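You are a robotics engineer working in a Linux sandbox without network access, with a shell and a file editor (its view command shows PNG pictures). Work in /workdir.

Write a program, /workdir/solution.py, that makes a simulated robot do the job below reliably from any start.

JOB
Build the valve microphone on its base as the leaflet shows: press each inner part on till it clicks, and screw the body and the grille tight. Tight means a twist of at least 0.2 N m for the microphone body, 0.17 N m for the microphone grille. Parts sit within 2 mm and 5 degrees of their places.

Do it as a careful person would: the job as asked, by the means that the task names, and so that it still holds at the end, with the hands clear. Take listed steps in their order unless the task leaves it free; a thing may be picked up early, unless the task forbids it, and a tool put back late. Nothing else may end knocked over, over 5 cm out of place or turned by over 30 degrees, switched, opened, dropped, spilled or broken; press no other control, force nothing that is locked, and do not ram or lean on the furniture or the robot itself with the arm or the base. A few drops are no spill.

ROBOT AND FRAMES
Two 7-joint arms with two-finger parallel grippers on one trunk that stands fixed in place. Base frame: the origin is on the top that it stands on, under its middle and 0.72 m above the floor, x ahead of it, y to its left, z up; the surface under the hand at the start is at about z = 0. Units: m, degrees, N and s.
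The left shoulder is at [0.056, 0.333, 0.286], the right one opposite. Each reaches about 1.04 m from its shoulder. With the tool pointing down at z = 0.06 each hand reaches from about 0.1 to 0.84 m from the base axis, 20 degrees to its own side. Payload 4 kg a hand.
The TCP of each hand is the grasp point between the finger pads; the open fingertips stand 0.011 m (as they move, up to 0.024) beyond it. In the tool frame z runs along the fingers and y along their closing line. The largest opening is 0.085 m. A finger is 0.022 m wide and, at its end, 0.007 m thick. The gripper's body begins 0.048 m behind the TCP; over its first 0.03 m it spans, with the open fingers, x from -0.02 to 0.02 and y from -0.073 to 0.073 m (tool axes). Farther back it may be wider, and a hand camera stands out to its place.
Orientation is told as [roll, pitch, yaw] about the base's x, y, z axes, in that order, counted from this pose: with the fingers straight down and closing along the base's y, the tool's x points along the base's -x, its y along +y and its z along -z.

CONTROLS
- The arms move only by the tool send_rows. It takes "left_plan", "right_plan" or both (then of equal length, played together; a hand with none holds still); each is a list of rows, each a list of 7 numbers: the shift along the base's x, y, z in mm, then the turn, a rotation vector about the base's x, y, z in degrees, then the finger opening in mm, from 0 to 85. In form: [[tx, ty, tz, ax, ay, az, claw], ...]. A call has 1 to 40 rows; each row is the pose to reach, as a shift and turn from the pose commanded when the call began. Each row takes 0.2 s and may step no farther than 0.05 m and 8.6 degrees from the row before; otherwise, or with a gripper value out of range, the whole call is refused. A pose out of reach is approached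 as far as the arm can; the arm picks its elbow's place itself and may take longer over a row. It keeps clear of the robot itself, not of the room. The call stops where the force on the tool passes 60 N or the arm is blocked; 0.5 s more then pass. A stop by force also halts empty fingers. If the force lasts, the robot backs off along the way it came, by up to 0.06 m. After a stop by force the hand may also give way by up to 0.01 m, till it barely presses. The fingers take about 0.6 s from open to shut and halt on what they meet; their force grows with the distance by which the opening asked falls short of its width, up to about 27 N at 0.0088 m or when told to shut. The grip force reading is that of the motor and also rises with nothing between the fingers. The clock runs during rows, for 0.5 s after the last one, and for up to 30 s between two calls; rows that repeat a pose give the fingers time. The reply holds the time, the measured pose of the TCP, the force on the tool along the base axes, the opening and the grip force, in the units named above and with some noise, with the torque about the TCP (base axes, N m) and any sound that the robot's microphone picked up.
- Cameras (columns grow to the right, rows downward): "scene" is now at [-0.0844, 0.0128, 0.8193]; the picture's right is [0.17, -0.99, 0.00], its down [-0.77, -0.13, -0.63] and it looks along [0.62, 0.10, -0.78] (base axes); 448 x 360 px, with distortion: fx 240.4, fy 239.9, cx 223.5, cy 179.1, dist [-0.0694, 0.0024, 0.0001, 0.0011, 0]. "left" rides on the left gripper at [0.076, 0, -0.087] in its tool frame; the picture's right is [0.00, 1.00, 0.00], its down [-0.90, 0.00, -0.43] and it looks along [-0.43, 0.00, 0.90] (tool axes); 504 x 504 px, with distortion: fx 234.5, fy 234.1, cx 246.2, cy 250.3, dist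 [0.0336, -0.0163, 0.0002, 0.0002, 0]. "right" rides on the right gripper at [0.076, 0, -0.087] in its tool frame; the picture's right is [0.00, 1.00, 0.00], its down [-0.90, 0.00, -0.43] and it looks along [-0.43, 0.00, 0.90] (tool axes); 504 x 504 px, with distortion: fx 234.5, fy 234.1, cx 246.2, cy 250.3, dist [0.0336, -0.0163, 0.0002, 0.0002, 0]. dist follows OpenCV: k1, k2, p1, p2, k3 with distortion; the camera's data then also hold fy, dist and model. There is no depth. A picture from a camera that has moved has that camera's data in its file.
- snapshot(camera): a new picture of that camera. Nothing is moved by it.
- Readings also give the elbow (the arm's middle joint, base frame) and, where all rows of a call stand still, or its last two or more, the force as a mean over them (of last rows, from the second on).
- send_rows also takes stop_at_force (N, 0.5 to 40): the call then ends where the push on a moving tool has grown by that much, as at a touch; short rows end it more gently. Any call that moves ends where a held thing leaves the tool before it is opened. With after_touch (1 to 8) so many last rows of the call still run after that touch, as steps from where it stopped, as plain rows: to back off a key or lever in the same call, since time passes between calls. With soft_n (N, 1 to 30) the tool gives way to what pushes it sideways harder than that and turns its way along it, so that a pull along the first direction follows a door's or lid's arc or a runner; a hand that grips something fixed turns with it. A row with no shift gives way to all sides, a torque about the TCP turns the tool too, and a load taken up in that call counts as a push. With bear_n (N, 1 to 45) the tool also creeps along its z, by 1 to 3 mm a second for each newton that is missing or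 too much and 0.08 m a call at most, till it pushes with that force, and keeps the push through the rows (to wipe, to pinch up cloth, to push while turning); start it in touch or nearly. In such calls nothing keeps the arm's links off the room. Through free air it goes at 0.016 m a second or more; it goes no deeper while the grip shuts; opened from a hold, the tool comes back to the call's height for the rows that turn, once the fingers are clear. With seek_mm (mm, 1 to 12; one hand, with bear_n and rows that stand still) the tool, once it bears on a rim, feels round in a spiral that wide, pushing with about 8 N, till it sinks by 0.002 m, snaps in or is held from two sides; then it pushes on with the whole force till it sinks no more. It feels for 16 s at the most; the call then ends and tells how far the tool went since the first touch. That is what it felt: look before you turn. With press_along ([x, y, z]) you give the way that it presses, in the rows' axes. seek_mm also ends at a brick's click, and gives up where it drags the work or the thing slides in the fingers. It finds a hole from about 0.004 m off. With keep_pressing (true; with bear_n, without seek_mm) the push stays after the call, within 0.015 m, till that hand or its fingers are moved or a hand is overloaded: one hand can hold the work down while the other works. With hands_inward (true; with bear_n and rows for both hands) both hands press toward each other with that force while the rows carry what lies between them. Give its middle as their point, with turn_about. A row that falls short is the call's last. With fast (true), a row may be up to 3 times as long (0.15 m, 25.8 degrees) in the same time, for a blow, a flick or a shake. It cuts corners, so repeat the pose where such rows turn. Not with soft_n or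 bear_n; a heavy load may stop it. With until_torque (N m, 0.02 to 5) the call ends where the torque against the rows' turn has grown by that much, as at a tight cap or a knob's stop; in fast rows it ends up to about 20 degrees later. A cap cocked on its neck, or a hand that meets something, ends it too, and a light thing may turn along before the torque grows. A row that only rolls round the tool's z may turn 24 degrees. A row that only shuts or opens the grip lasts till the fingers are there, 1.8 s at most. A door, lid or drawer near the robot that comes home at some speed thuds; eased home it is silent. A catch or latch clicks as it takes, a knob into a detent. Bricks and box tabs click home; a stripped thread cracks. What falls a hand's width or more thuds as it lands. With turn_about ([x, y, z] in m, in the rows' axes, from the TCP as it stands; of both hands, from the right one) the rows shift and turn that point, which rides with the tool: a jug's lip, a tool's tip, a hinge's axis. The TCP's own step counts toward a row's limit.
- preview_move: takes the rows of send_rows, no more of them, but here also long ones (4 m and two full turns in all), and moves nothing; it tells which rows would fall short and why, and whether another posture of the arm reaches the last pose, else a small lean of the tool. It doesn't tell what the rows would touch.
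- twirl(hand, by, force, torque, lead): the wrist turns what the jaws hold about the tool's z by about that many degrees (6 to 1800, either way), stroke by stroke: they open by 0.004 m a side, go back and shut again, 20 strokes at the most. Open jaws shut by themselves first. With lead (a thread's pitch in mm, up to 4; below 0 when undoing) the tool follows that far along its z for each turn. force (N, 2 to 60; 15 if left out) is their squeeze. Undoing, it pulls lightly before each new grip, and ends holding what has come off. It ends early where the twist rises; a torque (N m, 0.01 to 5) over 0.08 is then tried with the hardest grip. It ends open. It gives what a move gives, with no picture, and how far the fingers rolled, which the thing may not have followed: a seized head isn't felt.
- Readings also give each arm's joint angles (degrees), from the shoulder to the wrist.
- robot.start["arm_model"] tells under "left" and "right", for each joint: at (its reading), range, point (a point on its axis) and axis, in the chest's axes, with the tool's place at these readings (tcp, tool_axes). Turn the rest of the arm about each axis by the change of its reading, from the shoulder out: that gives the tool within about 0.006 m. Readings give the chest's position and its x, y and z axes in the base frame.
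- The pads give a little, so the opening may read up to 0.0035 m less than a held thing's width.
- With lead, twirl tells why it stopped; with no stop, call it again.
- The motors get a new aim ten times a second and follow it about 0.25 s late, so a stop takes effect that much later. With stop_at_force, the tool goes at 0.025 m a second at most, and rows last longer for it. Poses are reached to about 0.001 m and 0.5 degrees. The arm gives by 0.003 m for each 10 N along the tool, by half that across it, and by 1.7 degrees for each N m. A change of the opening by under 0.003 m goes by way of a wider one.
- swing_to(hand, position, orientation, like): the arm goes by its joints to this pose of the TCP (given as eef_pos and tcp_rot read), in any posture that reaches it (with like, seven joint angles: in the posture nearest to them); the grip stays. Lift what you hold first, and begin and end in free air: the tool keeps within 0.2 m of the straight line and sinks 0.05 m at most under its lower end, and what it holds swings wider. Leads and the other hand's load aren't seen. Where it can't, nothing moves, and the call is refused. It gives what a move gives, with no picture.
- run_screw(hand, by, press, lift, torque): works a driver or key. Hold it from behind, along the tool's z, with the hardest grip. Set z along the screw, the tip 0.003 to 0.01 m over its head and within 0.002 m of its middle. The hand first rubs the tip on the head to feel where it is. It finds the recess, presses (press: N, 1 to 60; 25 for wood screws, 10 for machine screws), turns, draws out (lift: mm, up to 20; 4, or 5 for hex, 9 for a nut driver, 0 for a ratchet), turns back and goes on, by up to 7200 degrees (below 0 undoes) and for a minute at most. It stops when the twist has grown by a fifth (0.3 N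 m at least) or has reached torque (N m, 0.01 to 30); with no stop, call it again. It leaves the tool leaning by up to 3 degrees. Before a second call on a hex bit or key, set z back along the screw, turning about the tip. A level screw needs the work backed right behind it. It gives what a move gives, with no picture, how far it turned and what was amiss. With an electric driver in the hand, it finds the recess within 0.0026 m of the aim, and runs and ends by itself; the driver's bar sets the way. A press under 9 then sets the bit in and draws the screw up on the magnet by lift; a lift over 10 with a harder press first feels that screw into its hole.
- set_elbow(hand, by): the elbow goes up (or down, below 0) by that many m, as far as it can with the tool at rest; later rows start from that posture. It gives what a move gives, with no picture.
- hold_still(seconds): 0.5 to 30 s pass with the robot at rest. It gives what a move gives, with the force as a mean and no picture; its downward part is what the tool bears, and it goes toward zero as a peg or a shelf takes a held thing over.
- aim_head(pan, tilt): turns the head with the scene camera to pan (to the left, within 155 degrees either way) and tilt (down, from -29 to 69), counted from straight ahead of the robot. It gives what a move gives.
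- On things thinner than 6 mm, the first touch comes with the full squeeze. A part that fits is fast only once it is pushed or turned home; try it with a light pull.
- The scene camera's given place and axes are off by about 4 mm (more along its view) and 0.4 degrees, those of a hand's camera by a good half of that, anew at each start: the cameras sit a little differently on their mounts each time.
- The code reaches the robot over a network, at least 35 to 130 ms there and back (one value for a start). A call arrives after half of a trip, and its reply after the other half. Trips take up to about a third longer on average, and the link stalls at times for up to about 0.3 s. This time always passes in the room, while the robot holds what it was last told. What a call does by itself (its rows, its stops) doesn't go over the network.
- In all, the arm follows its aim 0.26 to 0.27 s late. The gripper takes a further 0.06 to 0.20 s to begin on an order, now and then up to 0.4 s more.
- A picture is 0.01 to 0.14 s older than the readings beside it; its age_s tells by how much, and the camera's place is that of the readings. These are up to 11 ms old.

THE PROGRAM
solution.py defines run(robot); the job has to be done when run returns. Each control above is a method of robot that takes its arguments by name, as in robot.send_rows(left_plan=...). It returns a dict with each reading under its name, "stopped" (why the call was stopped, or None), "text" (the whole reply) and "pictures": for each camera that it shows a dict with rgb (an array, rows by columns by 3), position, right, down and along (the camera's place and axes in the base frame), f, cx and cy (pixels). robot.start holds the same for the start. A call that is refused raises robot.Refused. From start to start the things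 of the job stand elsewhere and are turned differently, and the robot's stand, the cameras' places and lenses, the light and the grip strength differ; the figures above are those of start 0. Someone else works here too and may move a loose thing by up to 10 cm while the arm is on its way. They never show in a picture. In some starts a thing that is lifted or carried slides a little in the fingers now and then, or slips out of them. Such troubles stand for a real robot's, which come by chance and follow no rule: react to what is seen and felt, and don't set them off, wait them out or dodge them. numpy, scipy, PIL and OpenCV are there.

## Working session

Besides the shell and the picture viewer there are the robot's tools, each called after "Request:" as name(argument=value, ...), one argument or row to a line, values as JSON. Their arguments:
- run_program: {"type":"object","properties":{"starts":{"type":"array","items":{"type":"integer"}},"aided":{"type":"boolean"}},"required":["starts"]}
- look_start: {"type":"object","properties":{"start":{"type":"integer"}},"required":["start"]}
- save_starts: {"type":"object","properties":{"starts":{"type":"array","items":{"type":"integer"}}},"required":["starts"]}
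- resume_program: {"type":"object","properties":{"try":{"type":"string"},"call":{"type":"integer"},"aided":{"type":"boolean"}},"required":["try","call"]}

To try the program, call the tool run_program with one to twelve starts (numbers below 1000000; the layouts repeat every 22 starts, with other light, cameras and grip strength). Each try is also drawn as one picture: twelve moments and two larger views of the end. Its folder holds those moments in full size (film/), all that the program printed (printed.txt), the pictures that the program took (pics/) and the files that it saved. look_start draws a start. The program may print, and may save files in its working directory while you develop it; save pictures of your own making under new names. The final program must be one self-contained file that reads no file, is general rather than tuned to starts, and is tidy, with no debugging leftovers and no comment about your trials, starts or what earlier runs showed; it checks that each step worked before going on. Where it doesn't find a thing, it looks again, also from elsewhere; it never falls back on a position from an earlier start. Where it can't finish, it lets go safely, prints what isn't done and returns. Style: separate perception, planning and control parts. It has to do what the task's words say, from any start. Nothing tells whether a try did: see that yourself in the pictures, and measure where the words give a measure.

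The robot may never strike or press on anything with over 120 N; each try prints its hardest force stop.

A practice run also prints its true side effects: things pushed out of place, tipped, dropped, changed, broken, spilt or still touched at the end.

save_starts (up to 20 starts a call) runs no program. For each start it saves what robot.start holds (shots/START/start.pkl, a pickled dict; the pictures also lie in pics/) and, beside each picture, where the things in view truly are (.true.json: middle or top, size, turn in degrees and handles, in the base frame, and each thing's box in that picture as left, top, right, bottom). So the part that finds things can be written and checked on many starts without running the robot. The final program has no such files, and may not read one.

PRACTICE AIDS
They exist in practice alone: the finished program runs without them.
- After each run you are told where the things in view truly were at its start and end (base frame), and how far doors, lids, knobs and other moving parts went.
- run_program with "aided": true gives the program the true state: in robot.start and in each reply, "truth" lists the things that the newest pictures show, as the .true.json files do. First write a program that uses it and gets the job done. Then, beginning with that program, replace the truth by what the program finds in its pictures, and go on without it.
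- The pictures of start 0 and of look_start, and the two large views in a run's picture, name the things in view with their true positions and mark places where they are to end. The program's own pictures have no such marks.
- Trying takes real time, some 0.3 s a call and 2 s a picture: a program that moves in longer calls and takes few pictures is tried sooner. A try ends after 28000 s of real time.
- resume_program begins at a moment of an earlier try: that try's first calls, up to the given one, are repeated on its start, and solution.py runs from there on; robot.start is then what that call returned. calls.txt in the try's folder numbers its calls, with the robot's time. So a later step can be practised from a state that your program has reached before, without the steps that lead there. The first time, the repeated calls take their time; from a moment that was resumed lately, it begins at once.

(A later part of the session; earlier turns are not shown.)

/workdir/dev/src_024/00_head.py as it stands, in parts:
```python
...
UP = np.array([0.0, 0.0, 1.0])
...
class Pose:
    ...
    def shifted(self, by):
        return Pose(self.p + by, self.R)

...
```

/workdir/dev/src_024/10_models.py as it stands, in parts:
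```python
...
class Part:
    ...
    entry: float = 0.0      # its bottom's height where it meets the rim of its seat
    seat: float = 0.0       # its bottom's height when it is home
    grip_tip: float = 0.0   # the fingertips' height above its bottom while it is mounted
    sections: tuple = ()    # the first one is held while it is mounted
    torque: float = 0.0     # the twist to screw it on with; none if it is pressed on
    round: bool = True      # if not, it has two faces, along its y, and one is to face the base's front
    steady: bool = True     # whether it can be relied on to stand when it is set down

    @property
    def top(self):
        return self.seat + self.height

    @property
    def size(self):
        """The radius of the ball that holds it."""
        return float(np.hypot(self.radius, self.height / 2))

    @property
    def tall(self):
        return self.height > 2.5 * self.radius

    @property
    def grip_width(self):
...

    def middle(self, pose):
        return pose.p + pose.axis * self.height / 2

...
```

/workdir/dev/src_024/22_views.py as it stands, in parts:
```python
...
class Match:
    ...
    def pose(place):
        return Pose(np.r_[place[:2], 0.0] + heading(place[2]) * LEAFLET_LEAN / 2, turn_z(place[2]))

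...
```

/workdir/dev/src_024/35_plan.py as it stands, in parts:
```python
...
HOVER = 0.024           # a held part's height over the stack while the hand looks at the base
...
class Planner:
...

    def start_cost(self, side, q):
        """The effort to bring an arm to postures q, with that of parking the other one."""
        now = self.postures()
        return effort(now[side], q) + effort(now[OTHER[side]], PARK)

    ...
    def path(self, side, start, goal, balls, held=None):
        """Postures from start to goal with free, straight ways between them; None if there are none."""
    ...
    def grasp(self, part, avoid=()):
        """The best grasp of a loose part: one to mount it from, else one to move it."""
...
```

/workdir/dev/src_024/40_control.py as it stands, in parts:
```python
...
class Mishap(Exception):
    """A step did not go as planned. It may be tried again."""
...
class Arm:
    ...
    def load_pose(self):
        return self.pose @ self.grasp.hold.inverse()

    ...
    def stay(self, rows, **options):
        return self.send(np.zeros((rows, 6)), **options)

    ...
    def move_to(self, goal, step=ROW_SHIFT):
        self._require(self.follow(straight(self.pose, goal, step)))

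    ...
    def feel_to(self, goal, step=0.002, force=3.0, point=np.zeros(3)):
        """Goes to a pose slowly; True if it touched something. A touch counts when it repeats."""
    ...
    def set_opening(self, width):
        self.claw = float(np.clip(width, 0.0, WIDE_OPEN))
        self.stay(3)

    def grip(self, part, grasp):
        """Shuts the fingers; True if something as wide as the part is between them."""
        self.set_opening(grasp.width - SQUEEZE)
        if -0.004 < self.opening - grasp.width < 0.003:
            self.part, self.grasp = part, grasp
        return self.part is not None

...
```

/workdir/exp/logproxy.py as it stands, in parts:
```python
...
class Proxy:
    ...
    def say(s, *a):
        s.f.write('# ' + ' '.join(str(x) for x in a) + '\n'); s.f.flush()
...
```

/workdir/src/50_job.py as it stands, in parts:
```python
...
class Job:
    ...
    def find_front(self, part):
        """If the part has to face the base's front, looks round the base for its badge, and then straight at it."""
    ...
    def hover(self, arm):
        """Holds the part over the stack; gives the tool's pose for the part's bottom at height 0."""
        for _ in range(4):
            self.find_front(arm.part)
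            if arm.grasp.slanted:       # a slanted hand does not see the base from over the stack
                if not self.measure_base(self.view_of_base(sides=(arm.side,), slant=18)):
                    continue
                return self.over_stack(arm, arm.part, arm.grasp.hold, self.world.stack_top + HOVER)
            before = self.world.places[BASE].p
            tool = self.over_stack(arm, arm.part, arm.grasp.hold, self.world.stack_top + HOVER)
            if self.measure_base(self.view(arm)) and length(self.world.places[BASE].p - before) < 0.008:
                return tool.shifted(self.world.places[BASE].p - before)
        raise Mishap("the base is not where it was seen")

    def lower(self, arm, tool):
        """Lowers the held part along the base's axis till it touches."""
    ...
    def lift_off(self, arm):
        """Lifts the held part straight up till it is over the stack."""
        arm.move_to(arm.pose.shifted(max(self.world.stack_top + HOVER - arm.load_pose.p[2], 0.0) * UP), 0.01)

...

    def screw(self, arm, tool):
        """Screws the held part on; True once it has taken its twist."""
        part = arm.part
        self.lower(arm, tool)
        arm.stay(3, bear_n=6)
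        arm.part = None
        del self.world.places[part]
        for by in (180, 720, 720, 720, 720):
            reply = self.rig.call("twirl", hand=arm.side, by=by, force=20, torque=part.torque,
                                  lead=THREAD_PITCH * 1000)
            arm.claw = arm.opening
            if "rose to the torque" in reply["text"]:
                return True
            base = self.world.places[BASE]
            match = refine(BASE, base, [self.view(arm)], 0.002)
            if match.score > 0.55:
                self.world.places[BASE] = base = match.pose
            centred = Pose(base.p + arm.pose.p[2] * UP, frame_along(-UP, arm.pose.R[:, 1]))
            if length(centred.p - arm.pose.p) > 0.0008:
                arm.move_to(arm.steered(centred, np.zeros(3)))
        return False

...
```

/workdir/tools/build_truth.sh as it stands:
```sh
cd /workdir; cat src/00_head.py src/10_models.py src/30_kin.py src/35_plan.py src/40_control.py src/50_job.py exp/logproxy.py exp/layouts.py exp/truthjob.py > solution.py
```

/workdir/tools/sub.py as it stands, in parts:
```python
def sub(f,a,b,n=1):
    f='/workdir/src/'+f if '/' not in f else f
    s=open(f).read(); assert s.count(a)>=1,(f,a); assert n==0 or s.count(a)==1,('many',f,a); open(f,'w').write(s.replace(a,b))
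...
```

```bash
cd /workdir && grep -n "HOVER" src/*.py; sed -n 60,161p src/15_robot.py; cat exp/x_drop.py
```

```text
src/35_plan.py:11:HOVER = 0.024           # a held part's height over the stack while the hand looks at the base
src/35_plan.py:192:        heights = np.linspace(part.seat, self.world.stack_top + HOVER + 0.02, 3)
src/50_job.py:284:                return self.over_stack(arm, arm.part, arm.grasp.hold, self.world.stack_top + HOVER)
src/50_job.py:286:            tool = self.over_stack(arm, arm.part, arm.grasp.hold, self.world.stack_top + HOVER)
src/50_job.py:295:        start, near = self.world.stack_top + HOVER, part.entry + 0.011
src/50_job.py:304:        arm.move_to(arm.pose.shifted(max(self.world.stack_top + HOVER - arm.load_pose.p[2], 0.0) * UP), 0.01)
HEAD = ((-0.09, 0.0, 0.66), (-0.1, 0.0, 0.92), 0.09)


def finger_reach(opening):
    """How far the fingertips stand beyond the TCP."""
    return float(np.interp(opening, [0.0, 0.03, 0.052, 0.07, 0.085],
                           [0.0241, 0.0237, 0.0205, 0.016, 0.0109]))


def hand_balls(opening, shuts_to=None):
    """Balls (x, y, z, radius) in the tool's frame that cover the hand."""
    tip, y = finger_reach(opening if shuts_to is None else shuts_to), opening / 2
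    finger = [(x, y + out, tip, 0.0) for x in (-0.011, 0.011) for out in (0.0, 0.007)]
    finger += [(x, y + 0.004, tip - back, 0.004) for x in (-0.007, 0.0, 0.007)
               for back in (0.004, 0.012)]
    finger += [(x, y + 0.007, tip - 0.024, 0.007) for x in (-0.005, 0.005)]
    finger += [(0.0, y + 0.013, tip - 0.038, 0.013), (0.0, y + 0.017, tip - 0.056, 0.017),
               (0.0, min(y + 0.02, 0.054), -0.066, 0.021), (0.0, 0.018, -0.07, 0.022)]
    finger += [(x, 0.018, -0.044, 0.013) for x in (-0.008, 0.008)]
    rest = [(0.0, 0.0, -0.10, 0.041), (0.0, 0.0, -0.14, 0.045), (0.0, 0.0, -0.19, 0.05),
            (0.0, 0.0, -0.25, 0.052), (0.076, 0.0, -0.095, 0.024), (0.05, 0.0, -0.115, 0.02)]
    return np.concatenate([finger, np.array(finger) * [1, -1, 1, 1], rest])


def hand_height(tools, opening):
    """The height of the hand's lowest point for each of these tool poses."""
    balls = hand_balls(opening)
    return tools.p[:, 2] + (tools.R[:, 2] @ balls[:, :3].T - balls[:, 3]).min(axis=1)


def gripper_solids(opening):
    """The corners, in the tool's frame, of convex solids that cover what its camera sees of the gripper."""
    def slab(x, y0, y1, z):
        return [(side * x, y, z) for side in (-1, 1) for y in (y0, y1)]

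    tip, y = finger_reach(opening), opening / 2 - 0.003
    finger = np.array(slab(0.013, y, y + 0.013, tip + 0.002) + slab(0.013, y, y + 0.03, tip - 0.04))
    links = np.array(slab(0.021, y, y + 0.036, tip - 0.036) + slab(0.021, 0.008, 0.075, -0.064))
    palm = np.array(slab(0.02, -0.03, 0.03, -0.045) + slab(0.038, -0.045, 0.045, -0.075))
    return [finger, finger * [1, -1, 1], links, links * [1, -1, 1], palm]


def load_balls(part, hold):
    """Balls that cover a part held with the tool at the pose hold in the part's frame."""
    points = part.hull(hold.inverse())
    return np.c_[points, np.zeros(len(points))]


def robot_rods(parked):
    """(start, end, radius) of the trunk, the shoulders' posts and the arms that are parked."""
    rods = [*TRUNK] + [(SHOULDER[side] * [1, 1, 0], SHOULDER[side] + 0.05 * UP, 0.052) for side in SIDES]
    for side in parked:
        elbow, wrist, tool = forward(side, PARK)
        rods += [(SHOULDER[side], elbow, 0.07), (elbow, wrist, 0.07), (wrist, tool.p, 0.10)]
    return rods


class Obstacles:
    """All that one arm has to keep clear of: cylinders, and the leaflet as a prism."""

    def __init__(self, world, side, without=()):
        rods = robot_rods([OTHER[side]]) + [HEAD]
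        for part, pose in world.places.items():
            if part in without:
                continue
            if part is BASE:
                rods.append((pose.p, pose.p + BASE_PLATE * UP, BASE.radius))
                rods.append((pose.p, pose.p + world.stack_top * UP, BODY.radius))
            else:
                rods.append((pose.p, pose.p + part.height * pose.axis, part.radius))
        self.start, end, self.radius = (np.array(column, float) for column in zip(*rods))
        self.axis, self.length = unit(end - self.start), length(end - self.start)
        self.leaflet = world.leaflet

    def distance(self, points):
        flat = points.reshape(-1, 3)
        along = flat @ self.axis.T - np.sum(self.start * self.axis, axis=1)
        square = (np.sum(flat ** 2, axis=1)[:, None] - 2 * flat @ self.start.T
                  + np.sum(self.start ** 2, axis=1))
        beside = np.sqrt(np.maximum(square - along ** 2, 0.0)) - self.radius
        gaps = cylinder_gap(beside, np.maximum(-along, along - self.length)).min(axis=1)
        if self.leaflet is not None:
            x, y, z = self.leaflet.to_local(flat).T
            front = unit([LEAFLET_HEIGHT, LEAFLET_LEAN])
            back = unit([-LEAFLET_HEIGHT, LEAFLET_DEPTH - LEAFLET_LEAN])
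            faces = [front[0] * x + front[1] * z, back[0] * (x + LEAFLET_DEPTH) + back[1] * z,
                     np.abs(y) - LEAFLET_WIDTH / 2, z - LEAFLET_HEIGHT]
            gaps = np.minimum(gaps, np.max(faces, axis=0) - 0.005)
        return gaps.reshape(points.shape[:-1])

    def clearance(self, side, q, balls):
        """For postures q (n, 7): the least gap to any obstacle, and the lowest point's height."""
        elbow, wrist, tool = forward(side, q)
        upper = [SHOULDER[side] + share * (elbow - SHOULDER[side]) for share in (0.45, 0.65, 0.85)]
        lower = [elbow + share * (wrist - elbow) for share in (0.0, 0.25, 0.5, 0.75, 1.0)]
        points = np.concatenate([tool.to_world(balls[:, :3]), np.stack(upper + lower, axis=1)], axis=1)
        radii = np.r_[balls[:, 3], 0.055, 0.055, 0.06, 0.065, 0.06, 0.055, 0.052, 0.052]
        return (self.distance(points) - radii).min(axis=1), (points[..., 2] - radii).min(axis=1)

    def in_sight(self, eye, point, width):
        line = np.linspace(eye, point + 0.03 * unit(eye - point), 25)
        return bool(np.all(self.distance(line) > width * np.linspace(0.0, 1.0, 25)))
CAP = 3000
def _tweak(job):
    """Practice only: lets go of some parts in mid-carry, to exercise the recovery."""
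    rng = np.random.default_rng(int(job.rig.readings['pictures']['scene']['rgb'][::9, ::9].sum()))
    todo = {3, 5} | set(rng.choice([0, 1, 2, 4, 6, 7], 2, replace=False).tolist())
    for arm in job.arms.values():
        def travel(path, arm=arm, orig=arm.travel):
            if arm.part is None or ORDER.index(arm.part) not in todo: return orig(path)
            todo.remove(ORDER.index(arm.part))
            k = int(rng.integers(0, min(2, len(path) - 1))); d = path[k + 1] - path[k]; f = rng.uniform(0.25, 0.8)
            orig(list(path[:k + 1]) + [path[k] + f * d])
            part, claw = arm.part, arm.claw; arm.part = None; arm.claw = min(claw + 0.02, 0.085)
            job.rig.robot.say('TESTDROP', part.name, np.round(arm.pose.p, 3).tolist())
            g = min(0.2, 14 / np.abs(d).max())
            arm.follow(forward(arm.side, np.linspace(path[k] + f * d, path[k] + (f + g) * d, 6)[1:])[2])
            arm.part, arm.claw = part, claw
            arm.stay(4)
            raise Mishap('test drop failed')
        arm.travel = travel
```

```bash
cd /workdir && python3 - <<'E'
import sys; sys.path.insert(0,'tools')
from sub import *
sub('10_models.py','''    def middle(self, pose):
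''','''    @property
    def leeway(self):
        """How far it can slide down in the fingers before they lose it."""
        return self.sections[0].high - self.grip_tip

    def middle(self, pose):
''')
sub('35_plan.py','''HOVER = 0.024           # a held part's height over the stack while the hand looks at the base
''','')
sub('35_plan.py','''    def start_cost(self, side, q):
''','''    def hover_height(self, held):
        """The height of a held part's bottom at which it is clear of the stack even if it has slid."""
        return self.world.stack_top + max(held.leeway, 0.02) + 0.004

    def start_cost(self, side, q):
''')
sub('35_plan.py','self.world.stack_top + HOVER + 0.02','self.hover_height(part) + 0.02')
sub('50_job.py','''        for _ in range(4):
            self.find_front(arm.part)
''','''        height = self.planner.hover_height(arm.part)
        for _ in range(4):
            self.find_front(arm.part)
''')
s=open('src/50_job.py').read()
s=s.replace('arm.grasp.hold, self.world.stack_top + HOVER)','arm.grasp.hold, height)')
open('src/50_job.py','w').write(s)
sub('50_job.py','start, near = self.world.stack_top + HOVER, part','start, near = self.planner.hover_height(part), part')
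sub('50_job.py','''        arm.move_to(arm.pose.shifted(max(self.world.stack_top + HOVER - arm.load_pose.p[2], 0.0) * UP), 0.01)
''','''        rise = self.planner.hover_height(arm.part) - arm.load_pose.p[2]
        arm.move_to(arm.pose.shifted(max(rise, 0.0) * UP), 0.01)
''')
sub('50_job.py','''    def screw(self, arm, tool):
        """Screws the held part on; True once it has taken its twist."""
        part = arm.part
        self.lower(arm, tool)
        arm.stay(3, bear_n=6)
        arm.part = None
        del self.world.places[part]
''','''    def set_on_thread(self, arm, tool):
        """Leaves the held part on its thread. If it has slid in the fingers, they follow it down."""
        part = arm.part
        self.lower(arm, tool)
        if arm.load_pose.p[2] > part.entry + part.leeway + 0.008:
            self.lift_off(arm)
            raise Mishap(f"the {part.name} did not get down to its thread")
        arm.stay(3, bear_n=6)
        slid = arm.load_pose.p[2] - part.entry
        arm.part = None
        del self.world.places[part]
        if slid > 0.008:
            arm.set_opening(part.grip_width + 0.012)
            arm.feel_to(arm.pose.shifted(-slid * UP))

    def screw(self, arm, tool):
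        """Screws the held part on; True once it has taken its twist."""
        part = arm.part
        self.set_on_thread(arm, tool)
''')
E
grep -n HOVER src/*.py exp/harness.py
cat > exp/x_slide.py <<'E'
def _tweak(job):
    """Practice only: grips the body and the grille higher than the program thinks, as after a slide."""
    rng = np.random.default_rng(int(job.rig.readings['pictures']['scene']['rgb'][::9, ::9].sum()))
    take = job.take
    def t(part, grasp):
        if not part.torque or grasp.spot is not None: return take(part, grasp)
        arm = job.arms[grasp.side]; grip, hold = arm.grip, grasp.hold
        d = rng.uniform(0.45, 0.88) * part.leeway
        def g(p, gr):
            job.rig.robot.say('TESTSLIDE', part.name, round(d, 4)); arm.move_to(arm.pose.shifted(d * UP)); return grip(p, gr)
        arm.grip = g
        try: return take(part, grasp)
        finally: arm.grip, grasp.hold = grip, hold
    job.take = t
E
tools/build.sh dev exp/x_slide.py && timeout 500 python3 dev/smoke.py | head -3; df -h /workdir | tail -1
```

```text
2349 solution.py
Giving up: the right camera could not be calibrated on the base.
Not mounted: output transformer, round circuit board, microphone valve, valve damper, microphone body, capsule mount, microphone capsule, microphone grille.

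/dev/vda        252G  2.4G   79G   3% /
```

Request:
run_program(
  starts=[227,228,229,230,231,232,233,234,235,236,237,238],
  aided=true,
)

```text
start 227: the program ran to its end; ended at 927 s after 396 calls; force stops 0; side effects: none; picture: runs/027_start227/film.png
truly, at the start (base frame, m): microphone base middle [0.164, -0.138, 0.018], turned -88.0 degrees; output transformer middle [0.189, 0.021, 0.017], turned 146.0 degrees; round circuit board middle [0.329, 0.265, 0.01], turned 169.0 degrees; microphone valve middle [0.166, 0.283, 0.027], turned -19.0 degrees; valve damper middle [0.115, 0.059, 0.008], turned 46.0 degrees; microphone body middle [0.384, -0.434, 0.026], turned 90.0 degrees; capsule mount middle [0.291, -0.315, 0.011], turned 54.0 degrees; microphone capsule middle [0.192, -0.322, 0.024], turned 148.0 degrees; microphone grille middle [0.305, -0.062, 0.037], turned 143.0 degrees; microphone leaflet middle [0.504, -0.035, 0.133], turned -103.0 degrees; microphone shell board middle [0.22, -0.43, 0.01], turned -90.0 degrees; microphone insides board middle [0.22, 0.19, 0.009], turned -90.0 degrees
truly, at the end (base frame, m): microphone base middle [0.164, -0.139, 0.018], turned -88.0 degrees; microphone body middle [0.164, -0.139, 0.082], turned -156.0 degrees; microphone grille middle [0.164, -0.139, 0.166], turned 117.0 degrees
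The microphone is built.

start 228: the program ran to its end; ended at 881 s after 398 calls; force stops 0; side effects: none; picture: runs/027_start228/film.png
truly, at the start (base frame, m): microphone base middle [0.425, 0.048, 0.018], turned -16.0 degrees; output transformer middle [0.801, 0.119, 0.026], turned 58.0 degrees; round circuit board middle [0.708, 0.023, 0.01], turned 61.0 degrees; microphone valve middle [0.513, 0.243, 0.027], turned 14.0 degrees; valve damper middle [0.864, 0.141, 0.017], turned -33.0 degrees; microphone body middle [0.476, 0.314, 0.057], turned 148.0 degrees; capsule mount middle [0.24, 0.28, 0.011], turned 102.0 degrees; microphone capsule middle [0.268, -0.002, 0.024], turned -139.0 degrees; microphone grille middle [0.431, 0.216, 0.037], turned -33.0 degrees; microphone leaflet middle [0.603, -0.197, 0.133], turned 178.0 degrees; microphone shell board middle [0.201, 0.124, 0.01], turned 175.0 degrees
truly, at the end (base frame, m): microphone base middle [0.425, 0.048, 0.018], turned -16.0 degrees; microphone body middle [0.425, 0.048, 0.082], turned 131.0 degrees; capsule mount middle [0.425, 0.048, 0.143], turned 117.0 degrees; microphone grille middle [0.425, 0.048, 0.166], turned -45.0 degrees
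The microphone is built.

start 229: the program ran to its end; ended at 1084 s after 493 calls; force stops 0; side effects: none; picture: runs/027_start229/film.png
truly, at the start (base frame, m): microphone base middle [0.605, 0.202, 0.018], turned -176.0 degrees; output transformer middle [0.657, 0.06, 0.017], turned -62.0 degrees; round circuit board middle [0.728, 0.342, 0.01], turned -112.0 degrees; microphone valve middle [0.724, 0.089, 0.01], turned -92.0 degrees; valve damper middle [0.825, 0.275, 0.008], turned 179.0 degrees; microphone body middle [0.438, 0.114, 0.057], turned -156.0 degrees; capsule mount middle [0.365, 0.034, 0.011], turned -77.0 degrees; microphone capsule middle [0.525, 0.094, 0.024], turned -149.0 degrees; microphone grille middle [0.482, 0.012, 0.037], turned -66.0 degrees; microphone leaflet middle [0.564, -0.17, 0.133], turned -172.0 degrees; microphone shell board middle [0.254, 0.208, 0.01], turned 167.0 degrees
truly, at the end (base frame, m): microphone base middle [0.605, 0.202, 0.018], turned -176.0 degrees; microphone body middle [0.605, 0.202, 0.082], turned -139.0 degrees; microphone grille middle [0.605, 0.202, 0.166], turned -18.0 degrees
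Trying again: the round circuit board slipped out of the fingers.
The microphone is built.

start 230: the program ran to its end; ended at 901 s after 385 calls; force stops 0; side effects: none; picture: runs/027_start230/film.png
truly, at the start (base frame, m): microphone base middle [0.598, 0.225, 0.018], turned 173.0 degrees; output transformer middle [0.607, 0.073, 0.017], turned -61.0 degrees; round circuit board middle [0.724, 0.08, 0.01], turned -139.0 degrees; microphone valve middle [0.922, 0.252, 0.027], turned 31.0 degrees; valve damper middle [0.907, 0.068, 0.017], turned -87.0 degrees; microphone body middle [0.135, 0.001, 0.057], turned -25.0 degrees; capsule mount middle [0.363, 0.139, 0.011], turned 164.0 degrees; microphone capsule middle [0.128, 0.177, 0.024], turned -61.0 degrees; microphone grille middle [0.193, 0.132, 0.046], turned -14.0 degrees; microphone leaflet middle [0.586, -0.201, 0.133], turned 178.0 degrees; microphone shell board middle [0.218, 0.143, 0.01], turned 178.0 degrees
truly, at the end (base frame, m): microphone base middle [0.598, 0.225, 0.018], turned 173.0 degrees; microphone body middle [0.598, 0.225, 0.082], turned -55.0 degrees; microphone grille middle [0.598, 0.225, 0.166], turned 35.0 degrees
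The microphone is built.

start 231: the program ran to its end; ended at 689 s after 328 calls; force stops 0; side effects: none; picture: runs/027_start231/film.png
truly, at the start (base frame, m): microphone base middle [0.43, -0.059, 0.018], turned 87.0 degrees; output transformer middle [0.408, -0.363, 0.026], turned 61.0 degrees; round circuit board middle [0.613, -0.188, 0.01], turned -164.0 degrees; microphone valve middle [0.362, -0.184, 0.027], turned 62.0 degrees; valve damper middle [0.437, -0.232, 0.008], turned 127.0 degrees; microphone body middle [0.645, 0.281, 0.057], turned -126.0 degrees; capsule mount middle [0.389, 0.302, 0.02], turned 59.0 degrees; microphone capsule middle [0.647, 0.106, 0.024], turned -26.0 degrees; microphone grille middle [0.684, 0.001, 0.037], turned 110.0 degrees; microphone shell board middle [0.464, 0.245, 0.01], turned 89.0 degrees; microphone insides board middle [0.481, -0.409, 0.009], turned 92.0 degrees; microphone leaflet middle [0.185, 0.003, 0.133], turned 87.0 degrees
truly, at the end (base frame, m): microphone base middle [0.43, -0.059, 0.018], turned 87.0 degrees; microphone body middle [0.43, -0.059, 0.082], turned -170.0 degrees; microphone grille middle [0.43, -0.059, 0.166], turned 99.0 degrees
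The microphone is built.

start 232: the program ran to its end; ended at 851 s after 365 calls; force stops 0; side effects: none; picture: runs/027_start232/film.png
truly, at the start (base frame, m): microphone base middle [0.286, -0.023, 0.018], turned 71.0 degrees; output transformer middle [0.064, 0.213, 0.017], turned 163.0 degrees; round circuit board middle [0.203, 0.389, 0.01], turned 19.0 degrees; microphone valve middle [0.356, 0.218, 0.027], turned -34.0 degrees; valve damper middle [0.089, 0.128, 0.008], turned -169.0 degrees; microphone body middle [0.264, -0.172, 0.057], turned -14.0 degrees; capsule mount middle [0.238, -0.263, 0.02], turned -100.0 degrees; microphone capsule middle [0.062, -0.167, 0.024], turned -27.0 degrees; microphone grille middle [0.371, -0.283, 0.037], turned 31.0 degrees; microphone leaflet middle [0.514, 0.084, 0.133], turned -89.0 degrees; microphone insides board middle [0.227, 0.297, 0.009], turned -87.0 degrees; microphone shell board middle [0.22, -0.33, 0.01], turned -90.0 degrees
truly, at the end (base frame, m): microphone base middle [0.286, -0.023, 0.018], turned 71.0 degrees; microphone body middle [0.286, -0.023, 0.082], turned 36.0 degrees; microphone grille middle [0.286, -0.023, 0.166], turned 40.0 degrees
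The microphone is built.

start 233: the program ran to its end; ended at 799 s after 354 calls; force stops 0; side effects: none; picture: runs/027_start233/film.png
truly, at the start (base frame, m): microphone base middle [0.244, 0.001, 0.018], turned -87.0 degrees; output transformer middle [0.217, 0.146, 0.017], turned 173.0 degrees; round circuit board middle [0.085, 0.144, 0.01], turned 141.0 degrees; microphone valve middle [0.113, -0.049, 0.027], turned 94.0 degrees; valve damper middle [0.225, 0.242, 0.017], turned 147.0 degrees; microphone body middle [0.202, -0.149, 0.057], turned 65.0 degrees; capsule mount middle [0.312, -0.28, 0.015], turned 6.0 degrees; microphone capsule middle [0.224, -0.34, 0.033], turned -116.0 degrees; microphone grille middle [0.299, -0.406, 0.046], turned 20.0 degrees; microphone leaflet middle [0.498, 0.061, 0.133], turned -103.0 degrees; microphone shell board middle [0.231, -0.361, 0.01], turned -74.0 degrees
truly, at the end (base frame, m): microphone base middle [0.243, 0.001, 0.018], turned -87.0 degrees; microphone body middle [0.243, 0.001, 0.082], turned 130.0 degrees; microphone grille middle [0.243, 0.001, 0.166], turned 99.0 degrees
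The microphone is built.

start 234: the program ran to its end; ended at 783 s after 343 calls; force stops 0; side effects: none; picture: runs/027_start234/film.png
truly, at the start (base frame, m): microphone base middle [0.567, 0.277, 0.018], turned -153.0 degrees; output transformer middle [0.92, 0.035, 0.017], turned -107.0 degrees; round circuit board middle [0.808, 0.27, 0.01], turned -69.0 degrees; microphone valve middle [0.695, 0.18, 0.027], turned 7.0 degrees; valve damper middle [0.595, 0.142, 0.008], turned 155.0 degrees; microphone body middle [0.426, 0.022, 0.057], turned 25.0 degrees; capsule mount middle [0.293, 0.067, 0.02], turned -133.0 degrees; microphone capsule middle [0.282, 0.002, 0.024], turned -7.0 degrees; microphone grille middle [0.338, 0.26, 0.037], turned 85.0 degrees; microphone leaflet middle [0.571, -0.188, 0.133], turned -164.0 degrees; microphone shell board middle [0.22, 0.13, 0.01], turned 180.0 degrees
truly, at the end (base frame, m): microphone base middle [0.567, 0.277, 0.018], turned -153.0 degrees; microphone body middle [0.567, 0.277, 0.082], turned 43.0 degrees; microphone grille middle [0.567, 0.277, 0.166], turned 132.0 degrees
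The microphone is built.

start 235: the program ran to its end; ended at 952 s after 405 calls; force stops 0; side effects: none; picture: runs/027_start235/film.png
truly, at the start (base frame, m): microphone base middle [0.087, -0.186, 0.018], turned 98.0 degrees; output transformer middle [0.224, 0.222, 0.017], turned -21.0 degrees; round circuit board middle [0.211, 0.097, 0.019], turned -91.0 degrees; microphone valve middle [0.149, -0.021, 0.027], turned 80.0 degrees; valve damper middle [0.334, 0.185, 0.008], turned 68.0 degrees; microphone body middle [0.26, -0.417, 0.057], turned 34.0 degrees; microphone capsule middle [0.248, -0.325, 0.024], turned -143.0 degrees; microphone grille middle [0.361, -0.218, 0.037], turned 67.0 degrees; microphone leaflet middle [0.545, -0.222, 0.133], turned -80.0 degrees; microphone shell board middle [0.157, -0.583, 0.01], turned -82.0 degrees; microphone insides board middle [0.22, 0.09, 0.009], turned -90.0 degrees
truly, at the end (base frame, m): microphone base middle [0.087, -0.186, 0.018], turned 98.0 degrees; microphone body middle [0.087, -0.186, 0.082], turned -142.0 degrees; microphone grille middle [0.087, -0.186, 0.166], turned 112.0 degrees; microphone shell board middle [0.157, -0.583, 0.01], turned -82.0 degrees
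The microphone is built.

start 236: the simulator could not run this start; take another

start 237: the program ran to its end; ended at 954 s after 413 calls; force stops 0; side effects: none; picture: runs/027_start237/film.png
truly, at the start (base frame, m): microphone base middle [0.589, 0.246, 0.018], turned 10.0 degrees; output transformer middle [0.916, 0.182, 0.026], turned -14.0 degrees; round circuit board middle [0.483, -0.007, 0.01], turned -108.0 degrees; microphone valve middle [0.74, 0.29, 0.027], turned 41.0 degrees; valve damper middle [0.824, 0.257, 0.008], turned 168.0 degrees; microphone body middle [0.218, -0.036, 0.026], turned -175.0 degrees; capsule mount middle [0.145, 0.221, 0.017], turned 128.0 degrees; microphone capsule middle [0.324, 0.052, 0.024], turned -115.0 degrees; microphone grille middle [0.411, 0.092, 0.037], turned -28.0 degrees; microphone leaflet middle [0.508, -0.181, 0.133], turned -170.0 degrees; microphone shell board middle [0.21, 0.129, 0.01], turned 180.0 degrees
truly, at the end (base frame, m): microphone base middle [0.589, 0.246, 0.018], turned 9.0 degrees; microphone body middle [0.589, 0.246, 0.082], turned -52.0 degrees; microphone grille middle [0.589, 0.246, 0.166], turned 4.0 degrees
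The microphone is built.

start 238: the simulator could not run this start; take another
```

```bash
cd /workdir; ls runs | grep 027; ls -la runs/027_start236 runs/027_start238 2>&1 | head -20; for d in runs/027_*; do [ -f $d/log.txt ] && echo "$(basename $d) $(grep TESTSLIDE $d/log.txt | awk '{printf $4" "$5" "}') held $(grep -E '# held (body|grille)' $d/log.txt | sed 's/.*err=//' | tr '\n' ' ') TOP $(grep '# TOP' $d/log.txt | awk '{printf $4" "}') $(stat -c %y $d/log.txt | cut -c12-19)"; done; f=runs/027_start231/log.txt; for n in $(grep -nE "# held (body|grille)" $f | cut -d: -f1); do sed -n "$n,$((n+14))p" $f | cut -c1-250; done; nproc; uptime
```

```text
027_start227
027_start228
027_start229
027_start230
027_start231
027_start232
027_start233
027_start234
027_start235
027_start236
027_start237
027_start238
runs/027_start236:
total 144
drwxr-xr-x   4 agent agent   4096 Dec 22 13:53 .
drwxr-xr-x 149 agent agent   4096 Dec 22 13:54 ..
drwxr-xr-x   2 agent agent   4096 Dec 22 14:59 .link
-rw-r--r--   1 agent agent   9661 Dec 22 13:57 log.txt
drwxr-xr-x   2 agent agent   4096 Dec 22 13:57 pics
-rw-r--r--   1 agent agent      0 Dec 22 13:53 printed.txt
-rw-r--r--   1 agent agent 116366 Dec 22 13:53 solution.py

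runs/027_start238:
total 144
drwxr-xr-x   4 agent agent   4096 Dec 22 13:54 .
drwxr-xr-x 149 agent agent   4096 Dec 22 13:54 ..
drwxr-xr-x   2 agent agent   4096 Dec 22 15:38 .link
-rw-r--r--   1 agent agent   6201 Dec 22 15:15 log.txt
drwxr-xr-x   2 agent agent   4096 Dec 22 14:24 pics
-rw-r--r--   1 agent agent     58 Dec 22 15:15 printed.txt
-rw-r--r--   1 agent agent 116366 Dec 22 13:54 solution.py
027_start227 body 0.0308 grille 0.017  held [-0.3, 0.3, 31.4] tilt 0/1 [-0.1, 0.3, 16.0] tilt 0/0  TOP 0.1 0.6 -0.3 -0.1 0.2 0.2 -0.6 -0.4  14:12:47
027_start228 body 0.0192 grille 0.0181  held [-0.1, -0.3, 19.4] tilt 0/0 [0.1, -0.6, 17.2] tilt 0/0  TOP 0.2 0.5 -0.4 -0.1 -0.0 0.3 -0.6 -0.3  14:11:29
027_start229 body 0.0293 grille 0.01  held [0.2, -0.7, 30.4] tilt 0/0 [0.1, -0.1, 10.0] tilt 0/0  TOP 0.2 0.5 -0.3 -0.1 0.2 0.3 -0.6 -0.2  14:15:18
027_start230 body 0.0167 grille 0.0146  held [0.8, 0.7, 17.2] tilt 0/1 [-1.3, -0.1, 14.0] tilt 0/0  TOP 0.0 0.4 -0.3 -0.2 0.3 0.1 -0.6 -0.2  14:11:38
027_start231 body 0.018 grille 0.0108  held [0.7, -0.5, 17.0] tilt 0/0 [-0.2, -0.6, 10.4] tilt 0/1  TOP 0.1 0.6 -0.2 0.2 0.3 0.3 -0.7 -0.3  14:09:21
027_start232 body 0.029 grille 0.0144  held [-0.2, 0.0, 31.7] tilt 0/1 [-0.0, 0.7, 15.7] tilt 0/0  TOP 0.0 0.4 -0.4 -0.1 0.2 0.3 -0.5 -0.3  14:11:14
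027_start233 body 0.0192 grille 0.0162  held [0.5, -1.4, 18.1] tilt 0/0 [-1.3, -1.1, 17.1] tilt 0/0  TOP 0.0 0.3 -0.2 0.1 0.2 0.4 -0.5 -0.3  14:11:10
027_start234 body 0.0182 grille 0.0158  held [1.7, -0.5, 19.3] tilt 0/1 [1.8, -0.5, 15.8] tilt 0/0  TOP -0.1 0.4 -0.2 0.0 0.5 0.2 -0.6 -0.0  14:10:34
027_start235 body 0.0299 grille 0.0163  held [0.4, -0.6, 29.2] tilt 0/0 [0.9, 0.2, 17.7] tilt 0/0  TOP 0.0 0.6 -0.4 -0.2 0.5 0.4 -0.8 -0.2  14:12:27
027_start236  held  TOP  13:57:03
027_start237 body 0.019 grille 0.0135  held [0.1, -0.1, 19.1] tilt 0/0 [-1.1, 0.2, 13.5] tilt 0/0  TOP 0.2 0.6 0.1 0.0 0.3 0.1 -0.7 -0.3  14:12:32
027_start238  held  TOP  15:15:38
# held body err=[0.7, -0.5, 17.0] tilt 0/0
# settle base True [1.08] err=[-0.1, 0.4, -0.5] tilt 0/0
193 t=309.6  l 7x[0.2,0.9,-29.0,0.0,0.0,0.0,42.0] {'stop_at_force': 3.0} p=[0.4298,-0.0586,0.2189] r=[0.0,-0.1,134.9] F=[-0.5,-0.3,-1.9] M=[0.0,0.0,-0.01] o=0.0518 q=[46,35,0,74,0,71,-1] 
194 t=311.5  l 7x[0.2,-0.1,-27.4,0.0,0.0,0.0,42.0] {'stop_at_force': 3.0} p=[0.4301,-0.0582,0.1918] r=[0.0,0.0,134.9] F=[0.0,-0.3,-2.6] M=[0.01,-0.01,0.0] o=0.0518 q=[46,36,0,77,0,67,-1] 
195 t=313.5  l 7x[-0.2,-0.4,-28.8,0.0,0.0,0.0,42.0] {'stop_at_force': 3.0} p=[0.4292,-0.0585,0.163] r=[0.0,-0.1,134.9] F=[0.8,0.5,-1.3] M=[-0.03,0.0,-0.01] o=0.0518 q=[46,38,0,80,0,62,-1] 
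196 t=315.6  l 7x[0.8,-0.2,-28.5,0.0,0.0,0.0,42.0] {'stop_at_force': 3.0} p=[0.4307,-0.0594,0.1347] r=[0.0,0.0,134.9] F=[2.2,-0.7,-1.6] M=[-0.01,-0.04,0.01] o=0.0518 q=[46,40,0,82,0,58,-1] ['stopped in row 7 (left hand): the force on the tool changed
197 t=316.6  l 2x[-0.8,0.8,-0.2,0.0,0.0,0.0,42.0] {'stop_at_force': 3.0} p=[0.4307,-0.0594,0.1347] r=[0.0,0.1,134.9] F=[1.5,-1.9,-2.0] M=[0.03,0.02,-0.03] o=0.0518 q=[46,40,0,82,0,58,-1] 
198 t=317.7  l 4x[-0.9,0.9,-4.2,0.0,0.0,0.0,42.0] {'stop_at_force': 3.0} p=[0.4307,-0.0594,0.1347] r=[0.0,0.1,134.9] F=[-0.2,-0.6,-2.7] M=[-0.06,-0.07,-0.02] o=0.0518 q=[46,40,0,82,0,58,-1] ['stopped in row 3 (left hand): the force on the tool change
199 t=318.8  l 4x[-0.9,0.9,-4.2,0.0,0.0,0.0,42.0] {'stop_at_force': 3.0} p=[0.4307,-0.0594,0.1347] r=[0.0,0.1,134.9] F=[0.3,-1.4,-2.5] M=[-0.06,-0.05,0.01] o=0.0518 q=[46,40,0,82,0,58,-1] ['stopped in row 3 (left hand): the force on the tool changed 
200 t=320.0  l 3x[0.0,0.0,0.0,0.0,0.0,0.0,42.0] {'bear_n': 6} p=[0.4307,-0.0594,0.1347] r=[0.0,0.1,134.9] F=[-0.8,-0.4,5.8] M=[0.04,0.03,0.06] o=0.0518 q=[46,40,0,82,0,58,-1] 
201 t=321.8  l 3x[0.0,0.0,0.0,0.0,0.0,0.0,64.0]  p=[0.4307,-0.0594,0.1347] r=[0.0,0.0,134.9] F=[0.5,0.5,0.0] M=[-0.03,0.02,0.01] o=0.0646 q=[46,40,0,82,0,58,-1] 
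202 t=323.7  l 7x[0.0,0.0,-11.2,0.0,0.0,0.0,64.0] {'stop_at_force': 3.0} p=[0.4298,-0.0584,0.1191] r=[0.0,0.0,134.9] F=[-0.2,0.1,-0.5] M=[-0.01,0.02,-0.01] o=0.0646 q=[46,41,0,83,0,56,-1] 
203 t=333.2 twirl l  {'by': 180,'force': 20,'torque': 0.3,'lead': 1.5} p=[0.4303,-0.0589,0.1184] r=[0.0,0.0,-45.1] F=[0.2,0.2,-0.2] M=[-0.01,0.02,0.0] o=0.0649 q=[21,51,-49,82,40,66,149] ['fingers rolled: 180.0','strokes: 2']
204 snapshot left base
205 t=392.1 twirl l  {'by': 720,'force': 20,'torque': 0.3,'lead': 1.5} p=[0.4298,-0.0584,0.1166] r=[0.1,-0.4,-45.3] F=[0.8,-0.3,0.2] M=[0.01,0.01,0.03] o=0.0649 q=[20,52,-51,82,42,66,148] ['fingers rolled: 720.0','strokes: 5']
# held grille err=[-0.2, -0.6, 10.4] tilt 0/1
# settle base True [1.06] err=[-0.4, 0.2, -0.5] tilt 0/0
307 t=569.9  l 8x[-0.3,-0.3,-34.9,0.0,0.0,0.0,42.0] {'stop_at_force': 3.0} p=[0.4303,-0.0594,0.2425] r=[-0.1,-0.1,135.0] F=[-0.3,0.2,0.2] M=[0.01,-0.01,-0.02] o=0.0515 q=[46,34,-1,72,1,75,-2] 
308 t=572.1  l 8x[-0.7,0.4,-34.0,0.0,0.0,0.0,42.0] {'stop_at_force': 3.0} p=[0.4282,-0.0587,0.2084] r=[-0.1,-0.1,135.0] F=[0.5,-0.3,-0.9] M=[0.0,0.02,-0.01] o=0.0515 q=[46,35,-1,76,1,69,-2] 
309 t=573.5  l 4x[1.4,-0.3,-3.9,0.0,0.0,0.0,42.0] {'stop_at_force': 3.0} p=[0.4302,-0.059,0.2043] r=[-0.1,0.0,135.0] F=[-0.7,0.4,-1.1] M=[-0.02,-0.02,-0.01] o=0.0515 q=[46,36,-1,76,1,69,-2] 
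310 t=574.5  l 3x[-0.7,0.1,-3.8,0.0,0.0,0.0,42.0] {'stop_at_force': 3.0} p=[0.4306,-0.0591,0.2036] r=[0.0,0.0,135.0] F=[0.0,-0.7,-0.7] M=[-0.04,0.03,0.02] o=0.0515 q=[46,36,-1,76,1,69,-2] ['stopped in row 3 (left hand): the force on the tool changed 
311 t=575.7  l 3x[-1.0,0.3,-3.1,0.0,0.0,0.0,42.0] {'stop_at_force': 3.0} p=[0.4305,-0.0591,0.2036] r=[0.0,0.0,135.0] F=[0.2,-0.8,0.0] M=[-0.08,-0.01,0.0] o=0.0515 q=[46,36,-1,76,1,68,-2] ['stopped in row 3 (left hand): the force on the tool changed b
312 t=576.9  l 3x[0.0,0.0,0.0,0.0,0.0,0.0,42.0] {'bear_n': 6} p=[0.4306,-0.0592,0.2035] r=[0.0,0.0,135.0] F=[-0.3,0.7,5.1] M=[-0.05,0.11,0.03] o=0.0515 q=[46,36,-1,76,1,69,-2] 
313 t=586.0 twirl l  {'by': 180,'force': 20,'torque': 0.26,'lead': 1.5} p=[0.4304,-0.0576,0.2001] r=[0.0,-0.2,-44.8] F=[1.2,0.2,0.3] M=[-0.03,0.0,-0.02] o=0.0649 q=[21,45,-50,76,34,75,154] ['fingers rolled: 180.0','strokes: 2']
314 snapshot left base
315 t=587.0  l 2x[-0.4,-1.4,0.0,0.0,0.0,0.0,64.9]  p=[0.4292,-0.0596,0.2002] r=[0.0,-0.2,-44.8] F=[0.0,0.3,-0.7] M=[0.0,0.0,-0.01] o=0.0649 q=[21,45,-50,75,34,75,154] 
316 t=645.7 twirl l  {'by': 720,'force': 20,'torque': 0.26,'lead': 1.5} p=[0.4298,-0.0582,0.1986] r=[0.4,-0.8,-44.9] F=[-0.2,0.8,0.2] M=[0.02,0.01,0.0] o=0.0649 q=[20,45,-51,76,36,74,152] ['fingers rolled: 720.0','strokes: 5']
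317 snapshot left base
318 t=671.8 twirl l  {'by': 720,'force': 20,'torque': 0.26,'lead': 1.5} p=[0.429,-0.0587,0.1986] r=[-0.9,-0.9,19.3] F=[0.0,0.3,1.0] M=[-0.01,-0.02,-0.01] o=0.0649 q=[27,40,-36,77,25,70,96] ['fingers rolled: 163.0','strokes: 3','stopped: the twist at 
319 t=672.9  l 3x[0.0,0.0,0.0,0.0,0.0,0.0,68.0]  p=[0.429,-0.0587,0.1986] r=[-0.9,-0.9,19.3] F=[-0.4,-0.4,-0.1] M=[-0.02,0.02,0.02] o=0.0682 q=[27,40,-36,77,25,70,96] 
2
 15:39:27 up  3:03,  0 users,  load average: 0.59, 0.89, 1.01
```

```bash
cd /workdir && for s in 236 238; do echo == $s; tail -12 runs/027_start$s/log.txt | cut -c1-260; cat runs/027_start$s/printed.txt; ls -la --time-style=full-iso runs/027_start$s/pics | tail -3; done; free -m; ps aux --sort=-%mem | head -8 | cut -c1-200
```

```text
== 236
59 t=152.0 swing_to l   p=[0.2586,-0.0993,0.3466] r=[0.1,0.1,47.5] F=[-0.6,0.2,0.0] M=[0.07,-0.03,-0.02] o=0.0852 q=[64,22,-2,71,1,87,67] 
60 snapshot left search
# searched 0.0s missing ['transformer'] hints [] unsearched 45
61 t=156.7 swing_to l   p=[0.1379,0.0403,0.3797] r=[-0.1,0.0,78.7] F=[0.4,0.1,0.8] M=[0.0,0.01,-0.01] o=0.0852 q=[70,-2,-4,95,0,87,27] 
62 t=160.3 swing_to l   p=[0.0858,0.073,0.4054] r=[-22.9,-7.2,2.5] F=[-0.3,-0.6,1.5] M=[0.03,0.01,0.03] o=0.0852 q=[94,-24,-1,111,9,72,83] 
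63 t=165.3 swing_to l   p=[-0.0761,0.2596,0.3451] r=[1.3,-10.9,34.5] F=[0.8,-0.2,1.6] M=[0.01,-0.01,-0.01] o=0.0852 q=[142,-14,-4,112,-3,93,-1] 
64 t=167.6 swing_to l   p=[-0.1261,0.2586,0.2469] r=[-0.1,0.0,36.0] F=[-0.2,0.3,0.2] M=[-0.01,0.02,-0.02] o=0.0852 q=[154,-11,-4,128,-1,63,-13] 
65 snapshot left search
# searched 0.0s missing ['transformer'] hints [] unsearched 44
66 t=170.4 swing_to l   p=[-0.3042,0.0511,0.2461] r=[0.0,-0.2,60.8] F=[-1.2,0.3,0.2] M=[-0.03,0.03,-0.02] o=0.0852 q=[142,24,0,88,0,68,-23] 
67 snapshot left search
# searched 0.0s missing ['transformer'] hints [] unsearched 43
-rw-r--r-- 1 agent agent 314905 1970-01-01 00:00:00.000000000 +0000 086_left.png
-rw-r--r-- 1 agent agent    277 1970-01-01 00:00:00.000000000 +0000 089_left.json
-rw-r--r-- 1 agent agent 314483 1970-01-01 00:00:00.000000000 +0000 089_left.png
== 238
30 snapshot left search
# searched 0.0s missing ['board', 'body'] hints [('body', 1.06)] unsearched 263
31 t=96.8 swing_to l   p=[0.0158,0.1781,0.4176] r=[8.4,0.4,68.6] F=[0.2,0.3,0.3] M=[-0.02,-0.02,0.0] o=0.0851 q=[87,-20,-1,102,-8,101,21] 
32 t=100.5 swing_to l   p=[-0.1696,0.2798,0.2995] r=[5.7,5.5,-38.8] F=[-0.1,-0.3,-0.5] M=[0.05,0.02,0.01] o=0.0851 q=[151,-7,-5,115,-8,75,65] 
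33 t=103.5 swing_to l   p=[-0.1549,0.1221,0.2173] r=[0.3,0.1,-65.6] F=[-0.3,-0.4,-0.3] M=[0.01,0.02,-0.01] o=0.0851 q=[132,6,-4,119,0,56,109] 
34 snapshot left search
#   hint body 1.06 FOUND err=[0.2, -0.1, -0.5] tilt 0/0
# searched 0.3s missing ['board'] hints [] unsearched 251
35 t=140.2 swing_to l   p=[-0.1924,0.0054,0.2025] r=[-13.2,15.1,33.9] F=[-0.1,-0.5,-0.4] M=[0.0,0.04,0.0] o=0.0851 q=[134,11,-1,120,19,34,-6] 
36 snapshot left search
# searched 0.0s missing ['board'] hints [] unsearched 173
# PRINT Trying again: no hand can look at the output transformer.
Trying again: no hand can look at the output transformer.
-rw-r--r-- 1 agent agent 315526 1970-01-01 00:00:00.000000000 +0000 047_left.png
-rw-r--r-- 1 agent agent    277 1970-01-01 00:00:00.000000000 +0000 050_left.json
-rw-r--r-- 1 agent agent 305814 1970-01-01 00:00:00.000000000 +0000 050_left.png
               total        used        free      shared  buff/cache   available
Mem:            3984         308        3728          13         144        3676
Swap:              0           0           0
USER       PID %CPU %MEM    VSZ   RSS TTY      STAT START   TIME COMMAND
root         1  0.4  0.3  65376 13244 ?        S<Ll 12:35   0:45 /process_api --firecracker-init --addr 0.0.0.0:2024 --max-ws-buffer-size 32768 --block-local-connections --log-vsock-port 5002 --contro
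agent     1140  0.0  0.1   5776  4712 ?        Ss   12:36   0:00 bash /dev/fd/3
agent     3665  0.0  0.1   7112  4220 ?        R    15:39   0:00 ps aux --sort=-%mem
agent     3667  0.0  0.0   7696  3388 ?        S    15:39   0:00 cut -c1-200
agent     3666  0.0  0.0   7696  3276 ?        S    15:39   0:00 head -8
agent     3651  0.0  0.0   5776  2952 ?        S    15:39   0:00 bash /dev/fd/3
```

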